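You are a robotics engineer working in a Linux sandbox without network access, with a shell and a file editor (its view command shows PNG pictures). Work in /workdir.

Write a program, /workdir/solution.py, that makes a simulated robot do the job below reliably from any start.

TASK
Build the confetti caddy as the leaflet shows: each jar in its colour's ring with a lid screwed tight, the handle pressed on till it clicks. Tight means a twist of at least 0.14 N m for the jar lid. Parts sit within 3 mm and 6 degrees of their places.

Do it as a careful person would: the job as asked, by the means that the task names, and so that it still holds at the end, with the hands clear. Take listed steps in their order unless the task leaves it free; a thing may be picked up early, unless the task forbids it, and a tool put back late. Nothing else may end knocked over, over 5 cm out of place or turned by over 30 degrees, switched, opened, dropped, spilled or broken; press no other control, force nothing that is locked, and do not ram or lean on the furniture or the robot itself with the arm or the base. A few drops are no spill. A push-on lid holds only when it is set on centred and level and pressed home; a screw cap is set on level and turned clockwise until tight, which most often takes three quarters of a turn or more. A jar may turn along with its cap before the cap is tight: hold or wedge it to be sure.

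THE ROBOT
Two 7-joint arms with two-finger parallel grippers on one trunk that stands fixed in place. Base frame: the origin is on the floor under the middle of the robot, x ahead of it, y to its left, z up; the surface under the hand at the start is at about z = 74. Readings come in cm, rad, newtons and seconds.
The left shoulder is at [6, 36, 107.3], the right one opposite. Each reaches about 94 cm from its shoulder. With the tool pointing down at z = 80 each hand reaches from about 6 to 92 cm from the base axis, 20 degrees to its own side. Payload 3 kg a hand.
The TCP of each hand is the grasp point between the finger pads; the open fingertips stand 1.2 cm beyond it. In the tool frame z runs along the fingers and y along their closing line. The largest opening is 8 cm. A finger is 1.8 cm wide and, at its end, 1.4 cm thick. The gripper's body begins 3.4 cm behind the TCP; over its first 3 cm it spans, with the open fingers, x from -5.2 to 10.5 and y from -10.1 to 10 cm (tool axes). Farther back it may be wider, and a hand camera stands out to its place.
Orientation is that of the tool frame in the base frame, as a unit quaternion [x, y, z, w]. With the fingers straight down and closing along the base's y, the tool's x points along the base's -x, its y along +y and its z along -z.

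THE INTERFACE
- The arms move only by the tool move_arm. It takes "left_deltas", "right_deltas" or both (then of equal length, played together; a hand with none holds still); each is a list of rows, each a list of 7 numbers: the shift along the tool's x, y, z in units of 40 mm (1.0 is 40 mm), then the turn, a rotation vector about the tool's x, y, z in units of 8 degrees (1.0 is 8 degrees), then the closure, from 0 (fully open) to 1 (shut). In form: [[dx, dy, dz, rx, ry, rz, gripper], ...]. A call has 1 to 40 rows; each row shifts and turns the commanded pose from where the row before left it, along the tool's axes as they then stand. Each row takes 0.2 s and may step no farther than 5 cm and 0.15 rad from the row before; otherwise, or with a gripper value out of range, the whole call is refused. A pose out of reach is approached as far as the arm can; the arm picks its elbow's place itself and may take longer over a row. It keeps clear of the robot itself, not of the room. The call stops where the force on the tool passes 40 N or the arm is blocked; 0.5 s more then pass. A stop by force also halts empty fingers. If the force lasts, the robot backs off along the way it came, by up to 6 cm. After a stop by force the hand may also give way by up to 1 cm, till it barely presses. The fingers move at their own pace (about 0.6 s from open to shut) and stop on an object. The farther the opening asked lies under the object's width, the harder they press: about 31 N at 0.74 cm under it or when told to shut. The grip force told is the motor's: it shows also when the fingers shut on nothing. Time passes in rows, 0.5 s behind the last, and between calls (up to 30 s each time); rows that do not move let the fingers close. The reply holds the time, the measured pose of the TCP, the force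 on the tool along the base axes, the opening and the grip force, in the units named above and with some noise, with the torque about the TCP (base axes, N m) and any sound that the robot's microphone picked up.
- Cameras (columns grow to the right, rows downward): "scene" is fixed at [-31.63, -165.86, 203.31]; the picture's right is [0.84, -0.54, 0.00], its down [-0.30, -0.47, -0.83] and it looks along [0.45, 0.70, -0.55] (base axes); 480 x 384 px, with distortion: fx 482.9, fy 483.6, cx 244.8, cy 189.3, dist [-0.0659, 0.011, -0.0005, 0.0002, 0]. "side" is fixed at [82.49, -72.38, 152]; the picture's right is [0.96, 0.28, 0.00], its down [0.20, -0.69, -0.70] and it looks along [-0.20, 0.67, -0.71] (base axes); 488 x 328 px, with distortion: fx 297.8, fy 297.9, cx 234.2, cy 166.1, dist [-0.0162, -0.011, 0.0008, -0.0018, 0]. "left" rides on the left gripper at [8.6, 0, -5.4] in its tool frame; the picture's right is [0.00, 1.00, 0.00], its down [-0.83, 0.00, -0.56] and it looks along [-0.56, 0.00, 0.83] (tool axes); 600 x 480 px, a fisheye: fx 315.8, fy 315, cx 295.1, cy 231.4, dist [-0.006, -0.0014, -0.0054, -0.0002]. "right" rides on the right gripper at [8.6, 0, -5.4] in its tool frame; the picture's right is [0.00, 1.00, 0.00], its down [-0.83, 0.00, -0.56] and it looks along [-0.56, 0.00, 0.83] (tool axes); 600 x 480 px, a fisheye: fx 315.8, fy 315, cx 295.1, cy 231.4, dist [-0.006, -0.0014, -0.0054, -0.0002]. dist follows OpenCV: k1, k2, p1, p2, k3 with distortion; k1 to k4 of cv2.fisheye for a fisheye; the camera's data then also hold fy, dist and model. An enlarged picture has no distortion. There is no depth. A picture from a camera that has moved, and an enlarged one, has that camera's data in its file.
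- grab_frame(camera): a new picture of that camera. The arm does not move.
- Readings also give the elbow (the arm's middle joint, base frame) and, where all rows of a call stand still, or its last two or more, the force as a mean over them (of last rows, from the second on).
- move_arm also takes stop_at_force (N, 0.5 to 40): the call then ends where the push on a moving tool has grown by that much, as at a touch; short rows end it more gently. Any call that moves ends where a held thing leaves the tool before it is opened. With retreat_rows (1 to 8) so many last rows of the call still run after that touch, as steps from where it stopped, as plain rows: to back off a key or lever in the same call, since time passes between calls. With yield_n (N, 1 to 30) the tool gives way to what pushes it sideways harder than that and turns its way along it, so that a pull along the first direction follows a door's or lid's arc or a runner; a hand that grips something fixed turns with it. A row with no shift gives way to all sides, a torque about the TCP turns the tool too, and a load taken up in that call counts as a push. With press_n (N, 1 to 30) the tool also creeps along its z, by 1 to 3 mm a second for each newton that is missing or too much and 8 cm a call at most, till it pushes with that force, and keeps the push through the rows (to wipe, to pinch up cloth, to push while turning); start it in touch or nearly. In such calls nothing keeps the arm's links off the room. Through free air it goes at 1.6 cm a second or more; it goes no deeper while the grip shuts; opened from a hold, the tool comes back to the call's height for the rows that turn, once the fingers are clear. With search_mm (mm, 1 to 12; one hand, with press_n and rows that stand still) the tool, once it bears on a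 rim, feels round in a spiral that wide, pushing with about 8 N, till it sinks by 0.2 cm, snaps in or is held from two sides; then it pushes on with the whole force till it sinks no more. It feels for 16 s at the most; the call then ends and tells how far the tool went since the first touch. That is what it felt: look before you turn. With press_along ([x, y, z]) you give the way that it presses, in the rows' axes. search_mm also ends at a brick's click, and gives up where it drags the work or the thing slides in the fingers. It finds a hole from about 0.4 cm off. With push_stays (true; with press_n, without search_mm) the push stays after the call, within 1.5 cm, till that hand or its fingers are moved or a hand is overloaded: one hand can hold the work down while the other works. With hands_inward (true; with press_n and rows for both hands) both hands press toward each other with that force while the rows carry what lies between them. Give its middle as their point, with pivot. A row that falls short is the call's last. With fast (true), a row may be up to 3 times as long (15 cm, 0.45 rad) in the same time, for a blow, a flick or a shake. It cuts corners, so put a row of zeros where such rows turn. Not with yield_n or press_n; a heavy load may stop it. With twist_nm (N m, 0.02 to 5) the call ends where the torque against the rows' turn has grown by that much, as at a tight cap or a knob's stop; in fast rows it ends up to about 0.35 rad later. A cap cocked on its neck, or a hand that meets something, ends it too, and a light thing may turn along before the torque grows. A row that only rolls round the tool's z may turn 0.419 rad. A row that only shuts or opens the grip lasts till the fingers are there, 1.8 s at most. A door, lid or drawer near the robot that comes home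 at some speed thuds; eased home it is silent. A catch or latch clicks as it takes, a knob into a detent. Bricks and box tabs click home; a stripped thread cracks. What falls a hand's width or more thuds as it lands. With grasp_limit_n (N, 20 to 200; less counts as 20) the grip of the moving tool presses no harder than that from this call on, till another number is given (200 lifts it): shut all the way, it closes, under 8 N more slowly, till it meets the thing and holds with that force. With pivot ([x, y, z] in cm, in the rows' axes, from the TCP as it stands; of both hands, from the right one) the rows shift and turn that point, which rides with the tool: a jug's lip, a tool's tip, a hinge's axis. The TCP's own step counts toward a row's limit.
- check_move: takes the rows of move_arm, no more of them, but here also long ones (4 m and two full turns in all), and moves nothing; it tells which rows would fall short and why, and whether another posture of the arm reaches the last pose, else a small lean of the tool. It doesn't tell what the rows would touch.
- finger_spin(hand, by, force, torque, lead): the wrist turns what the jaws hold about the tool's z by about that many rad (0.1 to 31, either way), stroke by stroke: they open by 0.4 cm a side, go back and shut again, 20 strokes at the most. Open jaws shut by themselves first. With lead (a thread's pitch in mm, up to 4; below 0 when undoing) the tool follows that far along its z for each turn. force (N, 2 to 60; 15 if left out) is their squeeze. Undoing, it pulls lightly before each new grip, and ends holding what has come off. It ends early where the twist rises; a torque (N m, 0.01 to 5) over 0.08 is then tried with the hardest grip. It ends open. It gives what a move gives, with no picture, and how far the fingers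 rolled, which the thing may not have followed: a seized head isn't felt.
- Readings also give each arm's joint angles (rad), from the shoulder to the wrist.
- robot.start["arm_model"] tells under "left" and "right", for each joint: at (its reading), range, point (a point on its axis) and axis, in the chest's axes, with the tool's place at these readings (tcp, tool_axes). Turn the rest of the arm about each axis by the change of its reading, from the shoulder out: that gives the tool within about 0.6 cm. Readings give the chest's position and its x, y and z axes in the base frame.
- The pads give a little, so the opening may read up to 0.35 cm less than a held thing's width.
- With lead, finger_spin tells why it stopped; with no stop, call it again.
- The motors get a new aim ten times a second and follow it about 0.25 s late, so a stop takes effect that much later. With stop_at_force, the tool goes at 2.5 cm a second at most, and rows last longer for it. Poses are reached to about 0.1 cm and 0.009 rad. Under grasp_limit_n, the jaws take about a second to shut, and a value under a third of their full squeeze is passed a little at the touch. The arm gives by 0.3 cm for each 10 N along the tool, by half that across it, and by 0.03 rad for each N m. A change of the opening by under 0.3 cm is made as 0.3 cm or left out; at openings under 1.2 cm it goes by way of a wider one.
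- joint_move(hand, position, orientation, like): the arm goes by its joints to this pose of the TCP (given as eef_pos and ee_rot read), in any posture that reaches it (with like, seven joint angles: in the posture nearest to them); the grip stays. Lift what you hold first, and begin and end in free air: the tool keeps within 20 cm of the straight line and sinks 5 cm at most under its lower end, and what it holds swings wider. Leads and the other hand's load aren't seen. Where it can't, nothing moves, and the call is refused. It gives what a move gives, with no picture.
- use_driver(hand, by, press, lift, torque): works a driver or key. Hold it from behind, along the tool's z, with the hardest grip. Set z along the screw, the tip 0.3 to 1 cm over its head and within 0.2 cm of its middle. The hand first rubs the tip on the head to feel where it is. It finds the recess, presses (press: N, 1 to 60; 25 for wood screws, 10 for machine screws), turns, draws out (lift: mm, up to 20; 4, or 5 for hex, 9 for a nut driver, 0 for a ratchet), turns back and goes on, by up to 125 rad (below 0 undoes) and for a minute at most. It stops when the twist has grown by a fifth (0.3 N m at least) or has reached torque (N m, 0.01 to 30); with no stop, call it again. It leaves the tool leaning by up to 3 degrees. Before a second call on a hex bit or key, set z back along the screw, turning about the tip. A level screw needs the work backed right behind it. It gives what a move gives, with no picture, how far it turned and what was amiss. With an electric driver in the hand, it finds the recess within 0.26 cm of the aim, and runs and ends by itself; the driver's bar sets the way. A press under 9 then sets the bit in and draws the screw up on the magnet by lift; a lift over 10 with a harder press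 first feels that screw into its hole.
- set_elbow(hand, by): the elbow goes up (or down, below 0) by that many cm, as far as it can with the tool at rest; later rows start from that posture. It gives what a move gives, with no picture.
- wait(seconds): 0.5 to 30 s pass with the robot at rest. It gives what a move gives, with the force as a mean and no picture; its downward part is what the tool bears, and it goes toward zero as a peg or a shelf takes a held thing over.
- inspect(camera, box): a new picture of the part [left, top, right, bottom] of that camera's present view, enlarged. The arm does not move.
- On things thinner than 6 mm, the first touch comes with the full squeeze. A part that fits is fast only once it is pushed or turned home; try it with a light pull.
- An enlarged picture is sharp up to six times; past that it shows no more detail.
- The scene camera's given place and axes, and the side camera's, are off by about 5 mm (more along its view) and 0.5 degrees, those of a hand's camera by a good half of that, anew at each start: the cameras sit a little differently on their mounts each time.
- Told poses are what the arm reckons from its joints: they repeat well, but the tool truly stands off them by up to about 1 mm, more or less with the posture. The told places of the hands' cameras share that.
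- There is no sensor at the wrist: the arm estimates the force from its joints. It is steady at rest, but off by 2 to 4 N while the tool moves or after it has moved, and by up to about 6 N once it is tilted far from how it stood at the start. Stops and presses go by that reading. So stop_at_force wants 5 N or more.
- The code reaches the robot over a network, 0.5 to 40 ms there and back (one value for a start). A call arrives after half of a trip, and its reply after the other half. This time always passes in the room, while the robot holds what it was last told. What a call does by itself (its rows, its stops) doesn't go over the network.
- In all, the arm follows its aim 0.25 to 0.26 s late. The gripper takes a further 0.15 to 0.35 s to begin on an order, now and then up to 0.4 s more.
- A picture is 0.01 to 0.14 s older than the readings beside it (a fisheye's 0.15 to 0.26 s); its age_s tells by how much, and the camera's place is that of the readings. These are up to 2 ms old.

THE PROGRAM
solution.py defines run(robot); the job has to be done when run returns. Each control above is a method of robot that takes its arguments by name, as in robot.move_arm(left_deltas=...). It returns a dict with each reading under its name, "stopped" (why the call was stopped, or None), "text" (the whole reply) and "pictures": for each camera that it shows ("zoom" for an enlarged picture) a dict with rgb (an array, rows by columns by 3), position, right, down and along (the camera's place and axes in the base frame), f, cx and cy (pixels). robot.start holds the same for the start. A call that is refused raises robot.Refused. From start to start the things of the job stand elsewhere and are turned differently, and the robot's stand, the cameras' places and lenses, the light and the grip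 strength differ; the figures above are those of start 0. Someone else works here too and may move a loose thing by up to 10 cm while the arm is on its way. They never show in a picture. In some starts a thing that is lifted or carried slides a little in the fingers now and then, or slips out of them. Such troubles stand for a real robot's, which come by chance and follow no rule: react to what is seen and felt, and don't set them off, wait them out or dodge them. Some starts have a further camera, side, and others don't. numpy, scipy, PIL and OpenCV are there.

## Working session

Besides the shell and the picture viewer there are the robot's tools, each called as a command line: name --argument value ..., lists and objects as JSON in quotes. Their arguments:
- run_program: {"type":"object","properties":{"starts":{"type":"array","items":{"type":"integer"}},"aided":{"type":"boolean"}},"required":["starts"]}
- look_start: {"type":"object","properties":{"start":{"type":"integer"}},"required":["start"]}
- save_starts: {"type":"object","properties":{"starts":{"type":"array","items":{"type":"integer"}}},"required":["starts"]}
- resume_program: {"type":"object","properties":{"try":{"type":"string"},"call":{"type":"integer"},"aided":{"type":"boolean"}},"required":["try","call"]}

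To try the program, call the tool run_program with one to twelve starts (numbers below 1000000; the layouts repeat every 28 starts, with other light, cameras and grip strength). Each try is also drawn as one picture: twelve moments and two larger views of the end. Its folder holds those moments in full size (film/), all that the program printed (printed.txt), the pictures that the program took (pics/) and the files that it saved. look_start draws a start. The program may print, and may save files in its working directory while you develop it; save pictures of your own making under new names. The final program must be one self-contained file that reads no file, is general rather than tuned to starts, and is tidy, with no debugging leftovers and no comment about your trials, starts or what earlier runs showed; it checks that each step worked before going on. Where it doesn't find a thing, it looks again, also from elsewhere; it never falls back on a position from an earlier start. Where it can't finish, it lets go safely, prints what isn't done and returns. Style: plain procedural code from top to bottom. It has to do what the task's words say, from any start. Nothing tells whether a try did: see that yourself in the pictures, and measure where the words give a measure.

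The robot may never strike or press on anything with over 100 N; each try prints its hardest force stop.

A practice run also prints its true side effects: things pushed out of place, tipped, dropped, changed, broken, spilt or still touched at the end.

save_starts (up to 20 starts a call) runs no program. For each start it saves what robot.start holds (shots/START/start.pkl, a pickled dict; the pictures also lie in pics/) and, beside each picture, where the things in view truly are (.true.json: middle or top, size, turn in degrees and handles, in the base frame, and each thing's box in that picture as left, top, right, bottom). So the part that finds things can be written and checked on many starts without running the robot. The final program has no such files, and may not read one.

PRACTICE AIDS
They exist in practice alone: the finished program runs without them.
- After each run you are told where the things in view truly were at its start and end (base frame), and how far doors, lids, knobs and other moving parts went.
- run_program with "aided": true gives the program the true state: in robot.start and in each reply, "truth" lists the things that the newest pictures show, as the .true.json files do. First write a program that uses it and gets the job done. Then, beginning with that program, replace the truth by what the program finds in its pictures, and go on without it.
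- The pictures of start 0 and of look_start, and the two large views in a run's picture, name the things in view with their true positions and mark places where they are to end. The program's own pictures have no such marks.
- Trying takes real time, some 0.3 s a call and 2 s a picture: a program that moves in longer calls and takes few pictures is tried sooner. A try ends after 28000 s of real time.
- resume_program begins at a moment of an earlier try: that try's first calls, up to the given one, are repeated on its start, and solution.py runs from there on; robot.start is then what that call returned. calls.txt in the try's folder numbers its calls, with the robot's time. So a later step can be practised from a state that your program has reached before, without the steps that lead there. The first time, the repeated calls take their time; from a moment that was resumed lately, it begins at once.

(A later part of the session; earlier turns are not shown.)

```bash
cd /workdir && cat src/00_head.py src/10_vision.py
```

```text
"""Builds the confetti caddy: pillars, well plate, jars, lids, scoop, pen and handle, in the leaflet's order.

Lengths are in cm, angles in rad unless a name or comment says degrees. A pose is (position, rotation matrix);
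a turned part's z axis points to its upper end.
"""
import contextlib
import functools
import itertools

import cv2
import numpy as np
from scipy.optimize import differential_evolution, least_squares
from scipy.spatial.transform import Rotation

HANDS = ('left', 'right')
SIDE = {'left': 1, 'right': -1}
OTHER = {'left': 'right', 'right': 'left'}
UP = np.array([0., 0., 1.])
LEVEL = np.eye(3)
DOWN = np.diag([-1., 1., -1.])
SHOULDERS = {'left': np.array([6, 36, 107.3]), 'right': np.array([6, -36, 107.3])}
PARKED = {hand: (np.array([60., 54 * SIDE[hand], 99]), DOWN) for hand in HANDS}
CAMERA_PLACE = np.array([8.6, 0, -5.4])
CAMERA_AXES = np.array([[0, 1, 0], [-.827, 0, -.562], [-.562, 0, .827]])

TABLE, MAT_TOP, BASE_TOP, POST_TOP = 74., 74.8, 76.6, 84.
SLABS = {'mat': (16.5, 43.5, MAT_TOP), 'base': (6.25, 12.5, BASE_TOP), 'rack': (1.5, 10.5, 76.), 'stand': (1.5, 5, 77.)}
# What stands behind the mat, from the mat's middle: (front, right end, left end, top). Two bins, and the leaflet in steps.
BACKDROP = [(18.3, -90, -24.6, 82.3), (19.8, 25, 90, 82.3), *[(21.5 + 1.1 * i, -90, 90, 76 + 2 * i) for i in range(10)],
            (32.5, -90, 90, 130)]
PILLAR_HOLES = [(4.5, -9.8), (4.5, 9.8), (-4.5, -10.7), (-4.5, 10.7)]
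TOOL_HOLES = {'pen': (0, -10.6), 'scoop': (0, 10.6)}
RINGS = {'pink': (3.4, 6.2), 'blue': (3.4, 0), 'green': (3.4, -6.2),
         'white': (-3.4, 6.2), 'gold': (-3.4, 0), 'silver': (-3.4, -6.2)}

# What the cameras see of each turned part: (radius, height) from its lower end to its upper end.
LOOKS = {name: np.array(profile, float) for name, profile in {
    'pillar': [(0, -2.4), (.25, -2.4), (.39, -2.15), (.39, -1.5), (.8, -1.5), (.8, 1.5), (.39, 1.5), (.39, 2.15),
               (.25, 2.4), (0, 2.4)],
    'jar': [(0, -4.28), (1.87, -4.28), (1.9, -3.16), (1.91, 1.44), (1.8, 3.1), (1.37, 3.54), (1.37, 4.13), (0, 4.13)],
    'closed jar': [(0, -4.28), (1.87, -4.28), (1.9, -3.16), (1.91, 1.44), (1.8, 3.1), (1.69, 3.5), (1.6, 4.8), (0, 4.8)],
    'lid': [(0, -.68), (1.69, -.68), (1.6, .62), (0, .62)],
    'scoop': [(0, -5.2), (.55, -5.2), (.55, 2), (1.05, 2.9), (1.05, 5.2), (.92, 5.2), (.92, 3), (0, 3)],
    'pen': [(0, -5.6), (.58, -5.6), (.58, 3.9), (.5, 3.9), (.1, 5.6), (0, 5.6)],
    'post': [(0, -1.8), (.4, -1.8), (.4, -.25), (.28, 0), (0, 0)],
    'handle': [(0, -2), (.42, -2), (.42, -3.97), (1.1, -3.97), (1.1, -2.22), (.8, -1.55), (.8, 1.18), (1.5, 1.84),
               (1.5, 3.48), (1.3, 3.73), (.6, 4.08), (0, 4.08)]}.items()}

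# Weakens changes of brightness against changes of colour, so that shadows count for less.
SHADELESS = (np.eye(3) - .6 / 3).astype(np.float32)
# Tints (see tint) as they differ from that of the base's wood, and which of them each kind of part shows.
TINTS = {'mat': (-.3, .49), 'table': (-.11, .15), 'wood': (.03, -.08), 'white': (-.17, .35), 'gold': (.08, -1.15),
         'pink': (.22, .52), 'blue': (-.5, .9), 'green': (-.7, -.1), 'orange': (.55, -1.3), 'purple': (.6, 1.3)}
LENGTHS = {'pillar': 4.8, 'jar': 8.8, 'closed jar': 9.2, 'lid': 1.4, 'scoop': 10.4, 'pen': 11.2, 'handle': 8.2}

# The room that each part takes, as cylinders: (radius, from height, to height).
BULK = {'pillar': [(.8, -1.5, 1.5), (.39, -2.4, 2.4)], 'jar': [(1.9, -4.4, 3.1), (1.7, 3.1, 3.3), (1.5, 3.3, 4.4)],
        'closed jar': [(1.9, -4.4, 3.1), (1.7, 3.1, 4.85)],
        'lid': [(1.7, -.7, .7)], 'scoop': [(.55, -5.2, 2.4), (1.05, 2.9, 5.2)], 'pen': [(.58, -5.6, 5.6)],
        'handle': [(1.1, -4, -2.1), (.8, -2.1, 1.6), (1.5, 1.8, 3.55), (1.1, 3.55, 4.05)], 'plate': [(1.1, 0, 2.2)]}
# Where each part can be gripped: (height of the pads' middle, width, steepest slant in degrees, cost).
BODY_GRIPS = [(1.5, 3.8, 135, 2), (-1, 3.8, 135, 2), (-3, 3.8, 135, 3), (-3.8, 3.8, 135, 4)]
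GRIPS = {'pillar': [(.85, 1.6, 30, 0), (.4, 1.6, 135, .3)],
         'jar': [(4.35, 3, 7.5, 0), (4.5, 3, 22.5, .1), (4.7, 3, 52.5, .3), *BODY_GRIPS],
         'closed jar': [(4.65, 3.4, 7.5, 0), (4.85, 3.4, 22.5, .3), (5, 3.4, 52.5, 1), *BODY_GRIPS],
         'lid': [(.5, 3.4, 7.5, 0), (.7, 3.4, 22.5, .3), (.85, 3.4, 30, 1)],
         'scoop': [(4.2, 2.1, 112.5, 0)], 'pen': [(3, 1.16, 112.5, 0), (3.6, 1.16, 45, .5)],
         'handle': [(2.75, 3, 135, 0), (0, 1.6, 135, .5), (-3, 2.2, 135, 1.5)],
         'plate': [(1.3, 2.2, 7.5, 0), (1.55, 2.2, 30, .2)]}
# Where a lying part can be gripped at a pinch: (height, leeway of that, width, slant either way, turn about the fingers).
TIGHT_GRIPS = {'pillar': [(0, 1.5, 1.6, 45, 0), (2.7, .15, .8, 30, 0), (-2.7, .15, .8, 30, 0), (0, .6, 4.8, 8, 90)],
               'jar': [(-.8, 3.3, 3.8, 45, 0)], 'closed jar': [(-.8, 3.3, 3.8, 45, 0)], 'pen': [(-1, 4, 1.16, 45, 0)],
               'scoop': [(-1.8, 3, 1.1, 45, 0), (4.2, .6, 2.1, 45, 0)], 'lid': [(0, .3, 3.4, 60, 0)],
               'handle': [(2.75, .8, 3, 45, 0), (-.2, .4, 1.6, 45, 0), (-3.3, .5, 2.2, 45, 0)]}
LYING = {'pillar': 90, 'jar': 90, 'closed jar': 90, 'handle': 86, 'scoop': 86, 'pen': 90}
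AROUND = np.arange(24) * np.pi / 12
PLAY = 1.2
REGRASP = 4
LID_ON_JAR = 4.15

# The seats, in the leaflet's order: (what fits, place on the base, height of the seated part, depth, what marks it).
SEATS = {**{f'pillar {i + 1}': ('pillar', place, 78.1, .9, 'pin hole') for i, place in enumerate(PILLAR_HOLES)},
         'well plate': ('plate', (0, 0), 80.2, 4.4, 'pins'),
         **{f'{colour} jar': ('jar', place, 81., 3.7, 'ring') for colour, place in RINGS.items()},
         **{f'{colour} lid': ('lid', place, 85.5, .7, 'jar') for colour, place in RINGS.items()},
         'scoop': ('scoop', TOOL_HOLES['scoop'], 80.8, 4.6, 'tool hole'),
         'pen': ('pen', TOOL_HOLES['pen'], 81.2, 4.6, 'tool hole'),
         'handle': ('handle', (0, 0), 86.4, 1.6, 'post')}
MARK_HEIGHTS = {'pin hole': 0, 'ring': 3.6, 'tool hole': 3.6, 'jar': 4.4, 'post': 7.2}

# The loose parts besides the well plate: (kind, tints, number).
STOCK = [('scoop', ('orange',), 1), ('pen', ('purple', 'pink'), 1), ('jar', ('pink',), 1), ('jar', ('blue',), 1),
         ('jar', ('green',), 1), ('jar', ('gold', 'wood'), 1), ('jar', ('white',), 2), ('lid', ('white',), 6),
         ('handle', ('wood',), 1), ('pillar', ('wood',), 4)]

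mounts = {hand: np.zeros(6) for hand in HANDS}
readings = {}
scene = {}
parts = []
lidded = set()
loads = {}
sounds = []
closures = {hand: 0. for hand in HANDS}


class Trouble(Exception):
    """Something is not as it should be; the job goes on after a new look at everything."""


# ---------------------------------------------------------------- geometry

def unit(v):
    return v / (np.linalg.norm(v, axis=-1, keepdims=True) + 1e-12)


def turn(vector):
    return Rotation.from_rotvec(vector).as_matrix()


def compose(a, b):
    return a[0] + a[1] @ b[0], a[1] @ b[1]


def invert(pose):
    return -pose[1].T @ pose[0], pose[1].T


def turned(pose, vector, pivot):
    return pivot + turn(vector) @ (pose[0] - pivot), turn(vector) @ pose[1]


def heading(angle):
    return np.array([np.cos(angle), np.sin(angle), 0])


def tipped(tilt, bearing):
    """The rotation that leans the upward axis by tilt toward a bearing."""
    return turn(tilt * np.cross(UP, heading(bearing)))


def swing(start, end):
    """The shortest turn from one direction to another, as a rotation vector."""
    return unit(np.cross(start, end)) * np.arccos(np.clip(start @ end, -1, 1))


def tilt_of(pose):
    return np.arccos(np.clip(pose[1][2, 2], -1, 1))


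def hand_boxes(width):
    """The gripper as boxes (lowest corner, highest corner) in the tool frame; the first six are the fingers."""
    fingers = [(.9, 1.4, -.65, 1.15), (1, 2, -1.6, -.65), (1.05, 2.6, -3.4, -1.6)]
    boxes = [[(-x, min(s * width / 2, s * (width / 2 + thick)), low), (x, max(s * width / 2, s * (width / 2 + thick)), high)]
             for x, thick, low, high in fingers for s in (-1, 1)]
    boxes += [[(-1.6, -10.3, -4.8), (1.6, 10.3, -3.4)], [(-2, -10.3, -11.3), (2, 10.3, -4.8)],
              [(-5.2, -1.6, -10.5), (-2, 1.6, -4.3)], [(7.3, -1.5, -8.3), (10.7, 1.5, -4.5)],
              [(2, -1, -10), (7.5, 1, -6.5)]]
    return np.array(boxes, float)


def box_points(low, high, spacing):
    axes = [np.linspace(a, b, int((b - a) / spacing) + 2) for a, b in zip(low, high)]
    points = np.stack(np.meshgrid(*axes), -1).reshape(-1, 3)
    return points[((points == low) | (points == high)).any(1)]


# ---------------------------------------------------------------- pictures and model edges

def make_view(picture, hand, width):
    """A hand camera's picture with its geometry; what the gripper hides is blanked."""
    view = dict(hand=hand, told_eye=np.array(picture['position'], float), rgb=np.ascontiguousarray(picture['rgb']),
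                told_axes=np.array([picture[k] for k in ('right', 'down', 'along')], float),
                f=(picture['f'], picture.get('fy', picture['f'])), middle=(picture['cx'], picture['cy']),
                fisheye=picture['dist'].tolist() if picture.get('model') == 'fisheye' else None, floor=0, fields={})
    apply_mount(view)
    hidden = (picture['rgb'].max(2) == 0).astype(np.uint8) * bool(view['fisheye'])
    hidden = cv2.dilate(cv2.morphologyEx(hidden, cv2.MORPH_OPEN, np.ones((9, 9))), np.ones((9, 9)))
    palm = [[(-1.6, y, -4.8), (1.6, y + 2, -3.4)] for y in range(-10, 10, 2)]
    for low, high in [*hand_boxes(width)[:6], *np.array(palm)]:
        corners = view['told_eye'] + (box_points(low, high, 9) - CAMERA_PLACE) @ CAMERA_AXES.T @ view['told_axes']
        cover(hidden, view, corners)
    view['smooth'] = cv2.GaussianBlur(np.float32(view['rgb']), (0, 0), .7 if view['fisheye'] else 1.2)
    view['smooth'][hidden > 0] = np.nan
    return view


def cover(mask, view, points):
    cv2.fillConvexPoly(mask, cv2.convexHull(np.clip(project(view, points), -2e4, 2e4).astype(np.int32)), 1)


def apply_mount(view):
    """Corrects the told camera pose by the measured error of the camera's mount."""
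    error = mounts[view['hand']]
    view['eye'] = view['told_eye'] + error[:3] @ view['told_axes']
    view['axes'] = turn(error[3:]).T @ view['told_axes']


def project(view, points):
    q = (points - view['eye']).astype(np.float32) @ view['axes'].T.astype(np.float32)
    x, y, z = q[..., 0], q[..., 1], q[..., 2]
    if view['fisheye']:
        k1, k2, k3, k4 = view['fisheye']
        r = np.sqrt(x * x + y * y) + 1e-6
        t = np.minimum(np.arctan2(r, z), 1.3)
        s = t * t
        scale = t * (1 + s * (k1 + s * (k2 + s * (k3 + s * k4)))) / r
    else:
        scale = 1 / np.maximum(z, .01)
    return np.stack([x * scale * view['f'][0] + view['middle'][0], y * scale * view['f'][1] + view['middle'][1]], -1)


def sample(image, pixels, outside=np.nan, blend=cv2.INTER_LINEAR):
    flat = pixels.reshape(-1, 2).astype(np.float32)
    padded = np.resize(flat, (len(flat) // 1000 + 1, 1000, 2))
    values = cv2.remap(image, padded, None, blend, borderValue=(outside,) * 4)
    return values.reshape(-1, *image.shape[2:])[:len(flat)].reshape(pixels.shape[:-1] + image.shape[2:])


def circle_edges(x, y, z, radius, count=24):
    a = np.arange(count) * 2 * np.pi / count
    out = np.stack([np.cos(a), np.sin(a), 0 * a], 1)
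    return np.hstack([[x, y, z] + radius * out, np.cross(UP, out)])


def rectangle_edges(half_x, half_y, z):
    along_y = [[s * half_x, y, z, 0, 1, 0] for s in (-1, 1) for y in np.linspace(-.9, .9, 16) * half_y]
    along_x = [[x, s * half_y, z, 1, 0, 0] for s in (-1, 1) for x in np.linspace(-.8, .8, 8) * half_x]
    return np.array(along_y + along_x, float)


HOLE_EDGES = ([circle_edges(x, y, 0, .42) for x, y in PILLAR_HOLES]
              + [circle_edges(x, y, 0, .65) for x, y in TOOL_HOLES.values()])
FLAT_EDGES = {name: rectangle_edges(x, y, 0) for name, (x, y, _) in SLABS.items()}
FLAT_EDGES['base'] = np.vstack([FLAT_EDGES['base'], *HOLE_EDGES])
FLAT_EDGES['ring'] = np.vstack([circle_edges(0, 0, 0, 2.04), circle_edges(0, 0, 0, 2.75)])
FLAT_EDGES['plate'] = np.vstack([FLAT_EDGES['ring'] + [x, y, 0, 0, 0, 0] for x, y in RINGS.values()])
FLAT_EDGES['pin hole'], FLAT_EDGES['tool hole'] = circle_edges(0, 0, 0, .42), circle_edges(0, 0, 0, .71)


@functools.cache
def surface(kind):
    """Points on a part, in its own frame."""
    points = [circle_edges(0, 0, z, radius, 16)[:, :3] for radius, low, high in BULK[kind]
              for z in np.linspace(low, high, int((high - low) / .5) + 2)]
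    return np.vstack(points + [box_points((-6.25, -12.5, -.6), (6.25, 12.5, 0), 1.5)] * (kind == 'plate'))


def radius_at(profile, heights):
    outer = profile[np.argmin(profile[:, 1]):np.argmax(profile[:, 1]) + 2]
    return np.interp(heights, np.maximum.accumulate(outer[:, 1]) + np.arange(len(outer)) * 1e-6, outer[:, 0], 0, 0)


def turned_edges(kind, eye, spacing):
    """The outline and the sharp rims that an eye sees of a turned shape, as points and tangents."""
    profile = LOOKS[kind]
    far, bearing = np.hypot(eye[0], eye[1]) + 1e-6, np.arctan2(eye[1], eye[0])
    steps = np.diff(profile, axis=0)
    normals = unit(steps[:, ::-1] * [1, -1])
    facing = lambda i, j, a: normals[i, 0] * (far * np.cos(a) - profile[j, 0]) + normals[i, 1] * (eye[2] - profile[j, 1]) > 0
    found = []
    for i, ((r, h), step, (out, up)) in enumerate(zip(profile, steps, normals)):
        length = np.linalg.norm(step)
        cosine = (r * out - up * (eye[2] - h)) / (out * far) if out > .01 else 2
        if abs(cosine) < 1:
            count = int(length * np.hypot(far, (eye[2] - h) * .5) / np.hypot(far, eye[2] - h) / spacing + .5)
            found += [[r + step[0] * t, h + step[1] * t, side * np.arccos(cosine), step[0] / length, step[1] / length, 0]
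                      for t in (np.arange(count) + .5) / max(count, 1) for side in (-1, 1)]
        if i and r > 0:
            a = np.linspace(-np.pi, np.pi, max(8, int(2 * np.pi * r / spacing)), endpoint=False) + .1
            before, after = facing(i - 1, i, a), facing(i, i, a)
            convex = steps[i - 1, 0] * step[1] - steps[i - 1, 1] * step[0] > 0
            crease = before & after & ('jar' in kind or normals[i - 1] @ normals[i] < .3)
            found += [[r, h, x, 0, 0, 1] for x in a[crease | (convex & (before != after))]]
    r, h, a, t_out, t_up, t_round = np.array(found).T[..., None]
    out = np.hstack([np.cos(a + bearing), np.sin(a + bearing), 0 * a])
    points = r * out + h * UP
    ray = points[:, None] + unit(eye - points)[:, None] * np.geomspace(.15, 9, 24)[:, None]
    inside = np.hypot(ray[..., 0], ray[..., 1]) < radius_at(profile, ray[..., 2]) - .03
    return np.hstack([points, t_out * out + t_up * UP + t_round * np.cross(UP, out)])[~inside.any(1)]


def edges(kind, pose, view, spacing=.25):
    """The edges of a part that a view should show; what is sunk into a hole is left out."""
    p, R = pose
    local = FLAT_EDGES[kind] if kind in FLAT_EDGES else turned_edges(kind, (view['eye'] - p) @ R, spacing)
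    points, tangents = p + local[:, :3] @ R.T, local[:, 3:] @ R.T
    shown = points[:, 2] > min(view['floor'], p[2]) - .3
    return points[shown], tangents[shown]


def edge_offsets(view, points, tangents, span):
    """How far the nearest strong edge of the picture lies from each model edge, in which direction, and its weight."""
    across = unit(np.cross(points - view['eye'], tangents))
    pixel = np.linalg.norm(points - view['eye'], axis=1) / view['f'][0]
    reach = np.maximum(span, 2.5 * pixel)
    t = np.linspace(-1, 1, 33)
    line = points[:, None] + (reach[:, None] * t)[..., None] * across[:, None]
    step = (np.maximum(pixel, span / 16)[:, None] * across)[:, None]
    slide = (np.maximum(1.5 * pixel, .05)[:, None] * tangents)[:, None]
    read = lambda shift: sample(view['smooth'], project(view, line + shift))
    change = np.linalg.norm(sum(read(k * slide + step) - read(k * slide - step) for k in (-1, 0, 1)) @ SHADELESS, axis=2) / 3
    change = np.where(np.isfinite(change).all(1, keepdims=True), change, 0)
    peak = (change[:, 1:-1] >= change[:, :-2]) & (change[:, 1:-1] > change[:, 2:])
    merit = peak * np.sqrt(change[:, 1:-1]) * (1 - .5 * t[1:-1] ** 2)
    i, n = merit.argmax(1) + 1, np.arange(len(points))
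    a, b, c = change[n, i - 1], change[n, i], change[n, i + 1]
    offset = reach * (t[i] + np.clip((a - c) / (2 * np.minimum(a - 2 * b + c, -1e-6)), -.5, .5) / 16)
    faint = 3 + .06 * np.nan_to_num(read(0)[n, i]).mean(1)
    weight = (merit.max(1) > 0) * b ** 2 / (b ** 2 + faint ** 2) / (1 + (2 * offset / reach) ** 2) ** 2
    return offset, across, weight / (8 * np.hypot(.5 * pixel, .02) ** 2)


def fit(kind, pose, views, freedom, span=.4, frame=LEVEL, pivot=None):
    """Fits a pose to the pictures. freedom: the expected error in shift and in turn about a pivot, along the frame's axes."""
    (p, R), pivot = pose, pose[0] if pivot is None else pivot
    basis = np.kron(np.eye(2), frame) * freedom
    state = change = np.zeros(6)
    for reach in [span, span, *np.geomspace(span, .1, 7)]:
        normal, target = np.eye(6), -state
        for view in views:
            points, tangents = edges(kind, (p, R), view)
            offset, across, weight = edge_offsets(view, points, tangents, reach)
            rows = np.hstack([across, np.cross(points - pivot - change[:3], across)]) @ basis
            normal, target = normal + (rows.T * weight) @ rows, target + (rows.T * weight) @ offset
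        state = state + np.linalg.solve(normal, target)
        change = basis @ state
        p, R = turned(pose, change[3:], pivot)
        p = p + change[:3]
    return p, R


def edge_field(view, blur):
    """The direction of the picture's edges as a doubled angle; its length is near 1000 on a clear edge."""
    blur = round(max(blur, 1.) * 2) / 2
    if blur not in view['fields']:
        smooth = cv2.GaussianBlur(np.log(np.float32(view['rgb']) + 10) @ SHADELESS, (0, 0), blur)
        gx, gy = (cv2.Sobel(smooth, -1, *order, scale=blur / 8) for order in ((1, 0), (0, 1)))
        xx, yy, xy = (gx * gx).sum(2), (gy * gy).sum(2), (gx * gy).sum(2)
        field = np.dstack([xx - yy, 2 * xy]) / (xx + yy + .03 ** 2)[..., None]
        view['fields'][blur] = np.int16(1000 * field * np.isfinite(view['smooth'][..., :1]))
    return view['fields'][blur]


def edge_scores(view, kind, R, centres, blur):
    """How well the picture's edges match the part at each of some neighbouring places (1 at best)."""
    middle = centres.mean(0)
    points, tangents = edges(kind, (middle, R), view, .3 + 1.5 * blur)
    du, dv = unit(project(view, points + .1 * tangents) - project(view, points)).T
    field = edge_field(view, blur * view['f'][0] / np.linalg.norm(middle - view['eye']))
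    found = sample(field, project(view, centres[:, None] + (points - middle)), 0)
    return (found[..., 0] @ (dv * dv - du * du) - found[..., 1] @ (2 * du * dv)) / (1000 * len(points))


def share_seen(kind, pose, view):
    return np.isfinite(sample(view['smooth'], project(view, edges(kind, pose, view)[0]))[:, 0]).mean()


def match(kind, pose, views):
    """How well the edges of a part at this pose show in the pictures: near 0 by chance, 1 at best."""
    total = sum(edge_scores(view, kind, pose[1], pose[0][None], .07)[0] for view in views)
    return total / max(sum(share_seen(kind, pose, view) for view in views), .4 * min(len(views), 3), .4)


def flat_grid(middle, half_x, half_y, step):
    xs, ys = (np.arange(-int(half / step), int(half / step) + 1) * step for half in (half_x, half_y))
    return middle + np.stack(np.broadcast_arrays(xs[:, None], ys, 0), -1)


def lock_on(kind, pose, views, reach, step=.12, turns=(LEVEL,), frame=LEVEL):
    """Shifts a pose along a frame's x and y, by reach at most, and turns it to where its edges match the pictures best."""
    centres = pose[0] + flat_grid(0, reach, reach, step).reshape(-1, 3) @ frame.T
    scores = np.array([sum(edge_scores(view, kind, R @ pose[1], centres, step) for view in views) for R in turns])
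    which, where = np.unravel_index(scores.argmax(), scores.shape)
    return centres[where], turns[which] @ pose[1]


def tint(rgb):
    """Colour without brightness: log(red / green) and log(blue / green)."""
    logs = np.log(rgb + 3)
    return logs[..., ::2] - logs[..., 1:2]


def middle_value(values):
    """The median over the first axis, leaving out what is not seen."""
    ordered, count = np.sort(values, 0), np.isfinite(values).sum(0, keepdims=True)
    return np.take_along_axis(ordered, count // 2, 0)[0]


def find_slab(name, views, middle, half_x, half_y, yaws):
    """Finds the blue mat on the wooden table, or a wooden slab on the mat, by its size."""
    size_x, size_y, top = SLABS[name]
    step, best = .25, (-np.inf, None)
    for yaw in yaws:
        places = flat_grid(0, half_x + 3, half_y + 3, step) @ turn(UP * yaw).T + [*middle[:2], top]
        colours = [tint(sample(view['smooth'], project(view, places))) for view in views]
        warmth = middle_value(np.array([c[..., 0] - c[..., 1] for c in colours]))
        neutral = np.nanpercentile(warmth, [10, 90]).mean()
        warm = np.nan_to_num(np.clip((warmth - neutral) * 4, -1, 1)) * (-1 if name == 'mat' else 1)
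        sizes = [(int(2 * (size_y + m) / step) | 1, int(2 * (size_x + m) / step) | 1) for m in (-1.5, 0, 1.5)]
        core, slab, around = (cv2.boxFilter(warm, -1, size, normalize=False, borderType=cv2.BORDER_CONSTANT) for size in sizes)
        areas = np.diff(np.prod(sizes, 1))
        score = ((slab - core) / areas[0] - (around - slab) / areas[1]) / 2
        if score.max() > best[0]:
            best = score.max(), (places.reshape(-1, 3)[score.argmax()], turn(UP * yaw))
    return best[1], best[0]


def calibrate(views, base):
    """Finds the base's pose and the mount errors of both hand cameras from views of the base's holes."""
    holes = np.array([(x, y, 0) for x, y in [*PILLAR_HOLES, *TOOL_HOLES.values()]], float)
    sights = []
    for view in views:
        seen = np.isfinite(sample(view['smooth'], project(view, base[0] + holes @ base[1].T))[:, 0])
        if seen.sum() >= 4:
            pose = lock_on('base', base, [view], 2, .2, turn(np.arange(-.1, .11, .02)[:, None] * UP))
            pose = fit('base', pose, [view], [.5, .5, .5, .01, .01, .02], .35)
            if match('base', pose, [view]) > .6:
                sights.append((view, holes[seen], (pose[0] + holes[seen] @ pose[1].T - view['eye']) @ view['axes'].T))
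    spread = np.array(([.3] * 3 + [.007] * 3) * 2 + [3, 3, .03, .1])

    def misfit(x):
        errors = [x / spread]
        for view, local, sight in sights:
            mount = x[6 * HANDS.index(view['hand']):][:6]
            places = base[0] + x[12:15] + local @ (turn(UP * x[15]) @ base[1]).T
            expected = ((places - view['told_eye']) @ view['told_axes'].T - mount[:3]) @ turn(mount[3:])
            errors.append(np.cross(unit(sight), expected).ravel() / (.12 if view['fisheye'] else .08))
        return np.concatenate(errors)

    x = least_squares(misfit, np.zeros(16), x_scale=spread, loss='soft_l1', f_scale=2).x
    mounts.update(left=x[:6], right=x[6:12])
    for view in views:
        apply_mount(view)
    counts = [sum(view['hand'] == hand for view, _, _ in sights) for hand in HANDS]
    return (base[0] + x[12:15], turn(UP * x[15]) @ base[1]), min(counts)
```

```bash
cd /workdir && cat src/20_find.py src/30_arms.py
```

```text
# ---------------------------------------------------------------- finding the parts

def others(*skipped):
    return [part for part in parts if not any(part is other for other in skipped)]


def slabs(*skipped):
    """What lies flat on the table: (pose of the top's middle, half sizes)."""
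    plates = [part for part in others(*skipped) if part['kind'] == 'plate']
    return [(scene[name], *SLABS[name][:2]) for name in SLABS if name in scene] + [(part['pose'], 6.25, 12.5) for part in plates]


def ground(points):
    """The height of the table, or of what lies flat on it, under some points."""
    return np.max([np.where((np.abs((points - p) @ R)[..., :2] < size).all(-1), p[2], TABLE) for (p, R), *size in slabs()], 0)


def part_in(name):
    return next((part for part in parts if part['seat'] == name), None)


def seat_for(name):
    _, place, height, depth, mark = SEATS[name]
    p, R = compose(scene['base'], (np.array([*place, height - BASE_TOP]), LEVEL))
    return dict(name=name, pose=(p, R), depth=depth, mark=mark)


def sits_in(part, name):
    p, R = compose(invert(seat_for(name)['pose']), part['pose'])
    return np.linalg.norm(p) < .45 and tilt_of((p, R)) < .1


def resting(kind, places, R):
    """The middles of a part that rests at these places in this attitude."""
    axis = R[:, 2]
    rims = np.array([(radius, height) for radius, *ends in BULK[kind] for height in ends])
    lowest = rims @ [unit(axis[2] * axis - UP), axis]
    lowest = lowest[lowest[:, 2].argmin()]
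    height = ground(places + lowest)
    if axis[2] > .99 and kind == 'pillar':
        height = height - .9 * (height > MAT_TOP + .5)
    if axis[2] > .99 and kind in TOOL_HOLES:
        height = np.minimum(height, MAT_TOP)
    return np.concatenate([places[..., :2], (height - lowest[2])[..., None]], -1)


def on_ground(kind, pose):
    """A lying part that was measured a little too low is raised onto what it lies on."""
    sunk = resting(kind, *pose)[2] - pose[0][2]
    return pose[0] + UP * sunk * (0 < sunk < .4 and abs(pose[1][2, 2]) < .7), pose[1]


def colour_map(view):
    """For each pixel, the number of the nearest of the TINTS, counted from 1; 0 where the picture is blanked."""
    if 'colours' not in view['fields']:
        tints = tint(np.float32(cv2.medianBlur(view['rgb'], 5))) - scene['wood'][view['hand']]
        nearest = np.argmin([((tints - np.float32(t)) ** 2).sum(2) for t in TINTS.values()], 0)
        view['fields']['colours'] = np.uint8((nearest + 1) * np.isfinite(view['smooth'][..., 0]))
    return view['fields']['colours']


def colour_share(colours, views, points):
    """The share of the views in which each point has one of these colours."""
    wanted = np.array([False] + [name in colours for name in TINTS])
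    shown = np.array([sample(colour_map(view), project(view, points), 0, cv2.INTER_NEAREST) for view in views])
    return wanted[shown].sum(0) / np.maximum((shown > 0).sum(0), min(len(views), 2))


def spine(kind, pose, count=5):
    return pose[0][..., None, :] + np.linspace(-.28, .28, count)[:, None] * LENGTHS[kind] * pose[1][:, 2]


def within(part, points, margin):
    x, y, z = np.moveaxis((points - part['pose'][0]) @ part['pose'][1], -1, 0)
    return np.any([(np.hypot(x, y) < radius + margin) & (low - margin < z) & (z < high + margin)
                   for radius, low, high in BULK[part['kind']]], 0)


def unobstructed(view, kind, point, *skipped):
    """A copy of a view of something at a point, in which the parts that may stand before it are blanked."""
    hidden, sight = np.zeros(view['smooth'].shape[:2], np.uint8), point - view['eye']
    floor = point[2] if kind in FLAT_EDGES else min(ground(point), point[2])
    for part in others(*skipped):
        p, R = part['pose']
        points = p + surface(part['kind']) @ R.T
        points = points[(points[:, 2] > floor + .15) & (unit(points - view['eye']) @ view['axes'][2] > .3)]
        if len(points) and (kind in FLAT_EDGES or np.linalg.norm((p - view['eye'])[:2]) < np.linalg.norm(sight[:2]) + 1):
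            cover(hidden, view, points)
    hidden = cv2.dilate(hidden, np.ones((5, 5)))
    return dict(view, smooth=np.where(hidden[..., None], np.nan, view['smooth']), floor=floor, fields={})


def best_views(views, point, count):
    """The nearest views that show a point."""
    showing = [view for view in views if np.isfinite(sample(view['smooth'], project(view, point))).all()]
    return sorted(showing, key=lambda view: np.linalg.norm(view['eye'] - point))[:count]


def search(kind, colours, views, attitudes, share):
    """Tries a kind of part all over the work surface; gives the poses that match the pictures, the best first."""
    mat = scene['mat']
    places = mat[0] + flat_grid(0, SLABS['mat'][0] + 11, SLABS['mat'][1] + 11, .3).reshape(-1, 3) @ mat[1].T
    middles = resting(kind, places, attitudes[0])
    before_leaflet = ((places - scene['first mat'][0]) @ scene['first mat'][1])[:, 0] < 20 + LENGTHS[kind] / 2
    free = before_leaflet & (colour_share(colours, views, middles) > share - .1)
    for part in parts:
        free[free] = ~within(part, middles[free], .2)
    places, found = places[free], []
    tiles = np.floor(places[:, :2] / 4) @ [1, 1000]
    for R in attitudes:
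        middles = resting(kind, places, R)
        likely = colour_share(colours, views, spine(kind, (middles, R))).mean(1) > share
        for tile in np.unique(tiles[likely]):
            centres = middles[likely & (tiles == tile)]
            scores = sum(edge_scores(view, kind, R, centres, .15) for view in best_views(views, centres.mean(0), 4)) / 4
            found.append((np.max(scores), (centres[np.argmax(scores)], R)))
    kept = []
    for score, pose in sorted(found, key=lambda pair: -pair[0]):
        if score > .15 and sum(np.linalg.norm(pose[0] - other[0]) < 2 for other in kept) < 2:
            kept.append(pose)
    return kept


def settle(kind, colours, pose, views):
    """Fits a resting part to the pictures, a jar that may have a lid in both ways; gives the match, the kind and the pose."""
    freedom = [.4, .4, .05, 0, 0, 0] if abs(pose[1][2, 2]) > .99 else [.5, .5, .3, .15, .15, .15]
    kinds = ('jar', 'closed jar') if 'jar' in kind and colours in lidded else (kind,)
    fits = [(kind, on_ground(kind, fit(kind, pose, views, freedom))) for kind in kinds]
    return max(((match(kind, pose, views), kind, pose) for kind, pose in fits), key=lambda found: found[0])


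def count_of(kind, colours):
    """How many parts of a kind are known; a closed jar counts as a lid, too."""
    return sum(kind in part['kind'] and part['colours'] == colours or (kind, part['kind']) == ('lid', 'closed jar')
               for part in parts)


def attitudes_at(kind, degrees):
    bearings = np.radians(np.arange(0, 180 if (kind, degrees) == ('pillar', 90) else 360, 45 if kind == 'lid' else 15))
    return [tipped(np.radians(degrees), bearing) for bearing in (bearings if degrees % 180 else [0])]


def in_seat(name, views):
    """The likeliest pose of a part in a seat; a jar may lean in its ring."""
    kind, (p, _) = SEATS[name][0], seat_for(name)['pose']
    poses = [(p + 1.1 * (R[:, 2] - UP) + .023 * tilt * UP, R)
             for tilt in ((0, 10, 15) if kind == 'jar' else (0,)) for R in attitudes_at(kind, tilt)]
    views = [dict(view, floor=ground(p)) for view in best_views(views, p, 4)]
    return max(poses, key=lambda pose: sum(edge_scores(view, kind, pose[1], pose[0][None], .15)[0] for view in views))


def find_parts(kind, colours, count, views):
    """Adds the parts of a kind that are not known yet, trying the likeliest attitudes first."""
    rounds = {'lid': [(0, 20), (90,)], 'handle': [(0, 87)], 'pillar': [(0,), (90, 75, 60)]}.get(kind, [(0,), (90, 78, 66, 54)])
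    wanted = lambda: count > count_of(kind, colours)
    seats = [in_seat(name, views) for name in SEATS if SEATS[name][0] == kind != 'lid' and not part_in(name)
             and (kind != 'jar' or part_in('well plate') and name.replace('silver', 'white').startswith(colours))]
    for tilts, share in itertools.product(rounds, (.65, .4)):
        if wanted():
            poses = [pose for tilt in tilts for pose in search(kind, colours, views, attitudes_at(kind, tilt), share)[:25]]
            poses += [pose for pose in seats if colour_share(colours, views, spine(kind, pose)).max() > share - .2]
            fits = [settle(kind, colours, pose, [dict(view, floor=ground(pose[0])) for view in best_views(views, pose[0], 4)])
                    for pose in poses]
            for quality, found, pose in sorted(fits, key=lambda one: -one[0] - .05 * (abs(one[2][1][2, 2]) > .999)):
                overlaps = any(within(part, spine(kind, pose), .3).any() for part in parts)
                if not overlaps: LOG.append((kind, tilts, wanted(), pose, quality))  #dbg
                if wanted() and quality > (.3 if share > .5 else .4) and not overlaps:
                    parts.append(dict(kind=found, colours=colours, pose=pose, name=kind, seat=None))


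def tints_at(views, points):
    return middle_value(np.vstack([tint(sample(view['smooth'], project(view, points))) for view in views]))


def find_plate(views):
    """Adds the loose well plate, found by its six rings; their colours tell which way round it lies."""
    step, (p, R) = .3, scene['mat']
    places = flat_grid(p + UP * (BASE_TOP - MAT_TOP), 27, 51, step)
    rings = np.zeros(places.shape[:2], np.float32)
    for tile in itertools.product(*([slice(i, i + 20) for i in range(0, n, 20)] for n in rings.shape)):
        centres = places[tile].reshape(-1, 3)
        for view in best_views(views, centres.mean(0), 4):
            rings[tile] += edge_scores(view, 'ring', LEVEL, centres, .15).reshape(rings[tile].shape)
    turns = turn(np.radians(np.arange(-90, 90, 2))[:, None] * UP)
    shifts = np.round(np.array(list(RINGS.values())) @ turns[:, :2, :2].transpose(0, 2, 1) / step).astype(int)
    scores = np.array([sum(np.roll(rings, -shift, (0, 1)) for shift in six) for six in shifts])
    which, *where = np.unravel_index(scores.argmax(), scores.shape)
    views = best_views(views, places[tuple(where)], 5)
    p, R = fit('plate', (places[tuple(where)], turns[which]), views, [.4, .4, .1, .005, .005, .04])
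    blue, gold = (tints_at(views, p + circle_edges(*RINGS[name], 0, 2.4)[:, :3] @ R.T)[1] for name in ('blue', 'gold'))
    LOG.append(('plate', match('plate', (p, R), views), blue, gold))  #dbg
    if match('plate', (p, R), views) > .35:
        parts.append(dict(kind='plate', colours=(), pose=(p, R if blue > gold else R * [-1, -1, 1]), name='plate', seat=None))


def label_shade(jar, views):
    """How much brighter a jar's label is than the confetti above it."""
    (p, R), shades = jar['pose'], []
    for view in best_views(views, p, 6):
        view, axis = unobstructed(view, 'jar', p, jar), R[:, 2]
        facing = unit(np.cross(axis, np.cross(view['eye'] - p, axis)))
        front = p + 1.9 * turn(np.linspace(-.7, .7, 7)[:, None] * axis) @ facing
        label, confetti = (sample(view['smooth'], project(view, front + np.linspace(*band, 9)[:, None, None] * axis))
                           for band in ((-1.5, 1.1), (1.8, 2.8)))
        shades.append(np.log(middle_value(label.sum(2)) / middle_value(confetti.sum(2))))
    return middle_value(np.concatenate(shades))


def name_jars(views):
    """Names the jars by colour. Silver and white differ in their labels, so both are named only when both are known."""
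    pale = [part for part in parts if 'jar' in part['kind'] and part['colours'] == ('white',)]
    loose = sorted((jar for jar in pale if not jar['seat']), key=lambda jar: label_shade(jar, views))
    for jar, name in zip(loose * (len(pale) == 2), [name for name in ('silver jar', 'white jar') if not part_in(name)]):
        jar['name'] = name
    for part in parts:
        if 'jar' in part['kind'] and part['colours'] != ('white',):
            part['name'] = part['colours'][0] + ' jar'
# ---------------------------------------------------------------- moving the arms

def tool_pose(hand):
    return np.array(readings[hand + '_eef_pos'], float), Rotation.from_quat(readings[hand + '_ee_rot']).as_matrix()


def pointing(yaw, tilt=0, bearing=0):
    """A tool orientation: straight down and rolled by yaw, then tilted so that the fingers point toward a bearing."""
    return tipped(-tilt, bearing) @ turn(UP * yaw) @ DOWN


def raised(pose, height):
    return pose[0] + UP * height, pose[1]


def posture(hand, p, R):
    """For tool poses: how far the arm is stretched, whether its wrist can take them, the wrist's place and the forearm's way."""
    dot = lambda a, b: (a * b).sum(-1, keepdims=True)
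    along, shoulder = R[..., 2], SHOULDERS[hand]
    outward = unit(p - 20.7 * along - shoulder)
    offset = -unit(outward - dot(outward, along) * along)
    for _ in range(8):
        wrist = p - 20.7 * along + 8.8 * offset
        stretch, way = np.linalg.norm(wrist - shoulder, axis=-1, keepdims=True), unit(wrist - shoulder)
        bend = np.arccos(np.clip((stretch ** 2 + 39.3 ** 2 - 32.7 ** 2) / (2 * stretch * 39.3), -1, 1)) + .21
        forearm = np.cos(bend) * way - np.sin(bend) * unit(UP - way[..., 2:] * way)
        offset = unit(offset - unit(forearm - dot(forearm, along) * along))
    roll = -SIDE[hand] * np.arctan2(dot(np.cross(offset, R[..., 0]), along), dot(offset, R[..., 0]))
    roll = (roll + 1.25 * np.pi) % (2 * np.pi) - np.pi
    easy = (np.abs(roll) < 2.65) & (dot(forearm, along) < .95) & (dot(offset, outward * [1, 1, 0]) < 0) & (stretch > 26)
    return stretch[..., 0], easy[..., 0], wrist, forearm


def within_reach(hand, pose, limit=71.8):
    """A tool pose, drawn toward the shoulder as far as the arm's length demands."""
    p, R = pose
    while (excess := posture(hand, p, R)[0] - limit) > 0:
        p = p + (excess + .02) * unit((SHOULDERS[hand] - p) * [1, 1, 0])
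    return p, R


def tilt_and_yaw(hand, pose):
    """Splits an orientation into tilt and yaw; the yaw wraps round where the wrist's roll ends."""
    p, R = pose
    tilt = swing(-UP, R[:, 2])
    level = turn(-tilt) @ R
    middle = np.arctan2(*(p - SHOULDERS[hand])[1::-1]) - SIDE[hand] * np.pi / 4
    return np.append(tilt, (np.arctan2(-level[1, 0], -level[0, 0]) - middle + np.pi) % (2 * np.pi) - np.pi + middle)


def line(hand, start, end, step=4.5):
    """The poses along a straight move that starts and ends gently."""
    a, b = tilt_and_yaw(hand, start), tilt_and_yaw(hand, end)
    steps = max(np.linalg.norm(end[0] - start[0]) / step, (np.linalg.norm((b - a)[:3]) + abs((b - a)[3])) / .14)
    count = int(1.25 * steps) + 1
    shares = np.cumsum(np.minimum(np.minimum(np.arange(count) + 1, count - np.arange(count)), max(count / 5, 1)))
    between = lambda t: (start[0] + (end[0] - start[0]) * t, turn((a + (b - a) * t)[:3]) @ pointing((a + (b - a) * t)[3]))
    return [within_reach(hand, between(t)) for t in shares / shares[-1]]


def rows_for(hand, path):
    poses = [tool_pose(hand), *path]
    steps = [compose(invert(a), b) for a, b in zip(poses, poses[1:])]
    return [[*(p / 4).tolist(), *(Rotation.from_matrix(R).as_rotvec(degrees=True) / 8).tolist(), closures[hand]]
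            for p, R in steps]


def play(robot, paths, **options):
    """Takes the hands along their paths; tells why they were stopped, if they were."""
    count = max(len(path) for path in paths.values())
    rows = {hand: rows_for(hand, path + path[-1:] * (count - len(path))) for hand, path in paths.items()}
    for first in range(0, count, 40):
        readings.update(robot.move_arm(**{hand + '_deltas': rows[hand][first:first + 40] for hand in rows}, **options))
        sounds.append(str(readings.pop('heard', '')))
        log_move(paths, options)  #dbg
        if readings['stopped']:
            break
    return readings['stopped']


def move(robot, **routes):
    """Moves the hands through free air by way of the given poses."""
    paths, routes = {}, {hand: [within_reach(hand, pose) for pose in route] for hand, route in routes.items()}
    for hand, route in routes.items():
        paths[hand] = []
        for start, end in zip([tool_pose(hand), *route], route):
            paths[hand] += line(hand, start, end) + [end]
    stopped = play(robot, paths)
    for hand, route in routes.items():
        if not stopped and .3 < np.linalg.norm(route[-1][0] - tool_pose(hand)[0]) < 3:
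            stopped = play(robot, {hand: line(hand, tool_pose(hand), route[-1])})
        p, R = compose(invert(route[-1]), tool_pose(hand))
        if stopped or np.linalg.norm(p) > 1.2 or Rotation.from_matrix(R).magnitude() > .08:
            raise Trouble(f'the {hand} arm did not get to its aim: {str(stopped or "it fell short")[:90]}')


def raise_elbow(robot, hand):
    """Keeps the shoulder from drifting into a flipped posture, in which the arm cannot reach across."""
    if abs(readings[hand + '_joint angles'][2]) > .6:
        readings.update(robot.set_elbow(hand=hand, by=20))


def feel(robot, hand, end, force, step=.4):
    """Moves slowly toward a pose until the tool meets something; tells whether it did."""
    return bool(play(robot, {hand: line(hand, tool_pose(hand), end, step)}, stop_at_force=force))


def press(robot, hand, force, path=None, **options):
    """Pushes straight down with a steady force, at rest or along a path."""
    pose = tool_pose(hand)
    return play(robot, {hand: path or [pose] * 8}, press_n=force, press_along=(-pose[1][2]).tolist(), **options)


def set_grip(robot, hand, width, **options):
    closures[hand] = float(np.clip(1 - width / 8, 0, 1))
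    play(robot, {hand: [tool_pose(hand)]}, **options)
    return readings[hand + '_gripper_width']


def wide_view(robot, hand):
    return make_view(robot.grab_frame(camera=hand)['pictures'][hand], hand, readings[hand + '_gripper_width'])


def close_view(robot, hand, point, radius):
    """An enlarged picture of what lies within a radius of a point."""
    lens, (p, R) = robot.start['pictures'][hand], tool_pose(hand)
    camera = dict(eye=p + R @ CAMERA_PLACE, axes=CAMERA_AXES @ R.T, f=(lens['f'], lens['f']),
                  middle=(lens['cx'], lens['cy']), fisheye=lens['dist'].tolist())
    size = np.array(lens['rgb'].shape[1::-1])
    half = np.clip(lens['f'] * np.arctan(radius / np.linalg.norm(point - camera['eye'])), 50, size.min() / 2 - 5)
    middle = np.clip(project(camera, point), half, size - half)
    box = [int(x) for x in (*(middle - half), *(middle + half))]
    return make_view(robot.inspect(camera=hand, box=box)['pictures']['zoom'], hand, readings[hand + '_gripper_width'])
```

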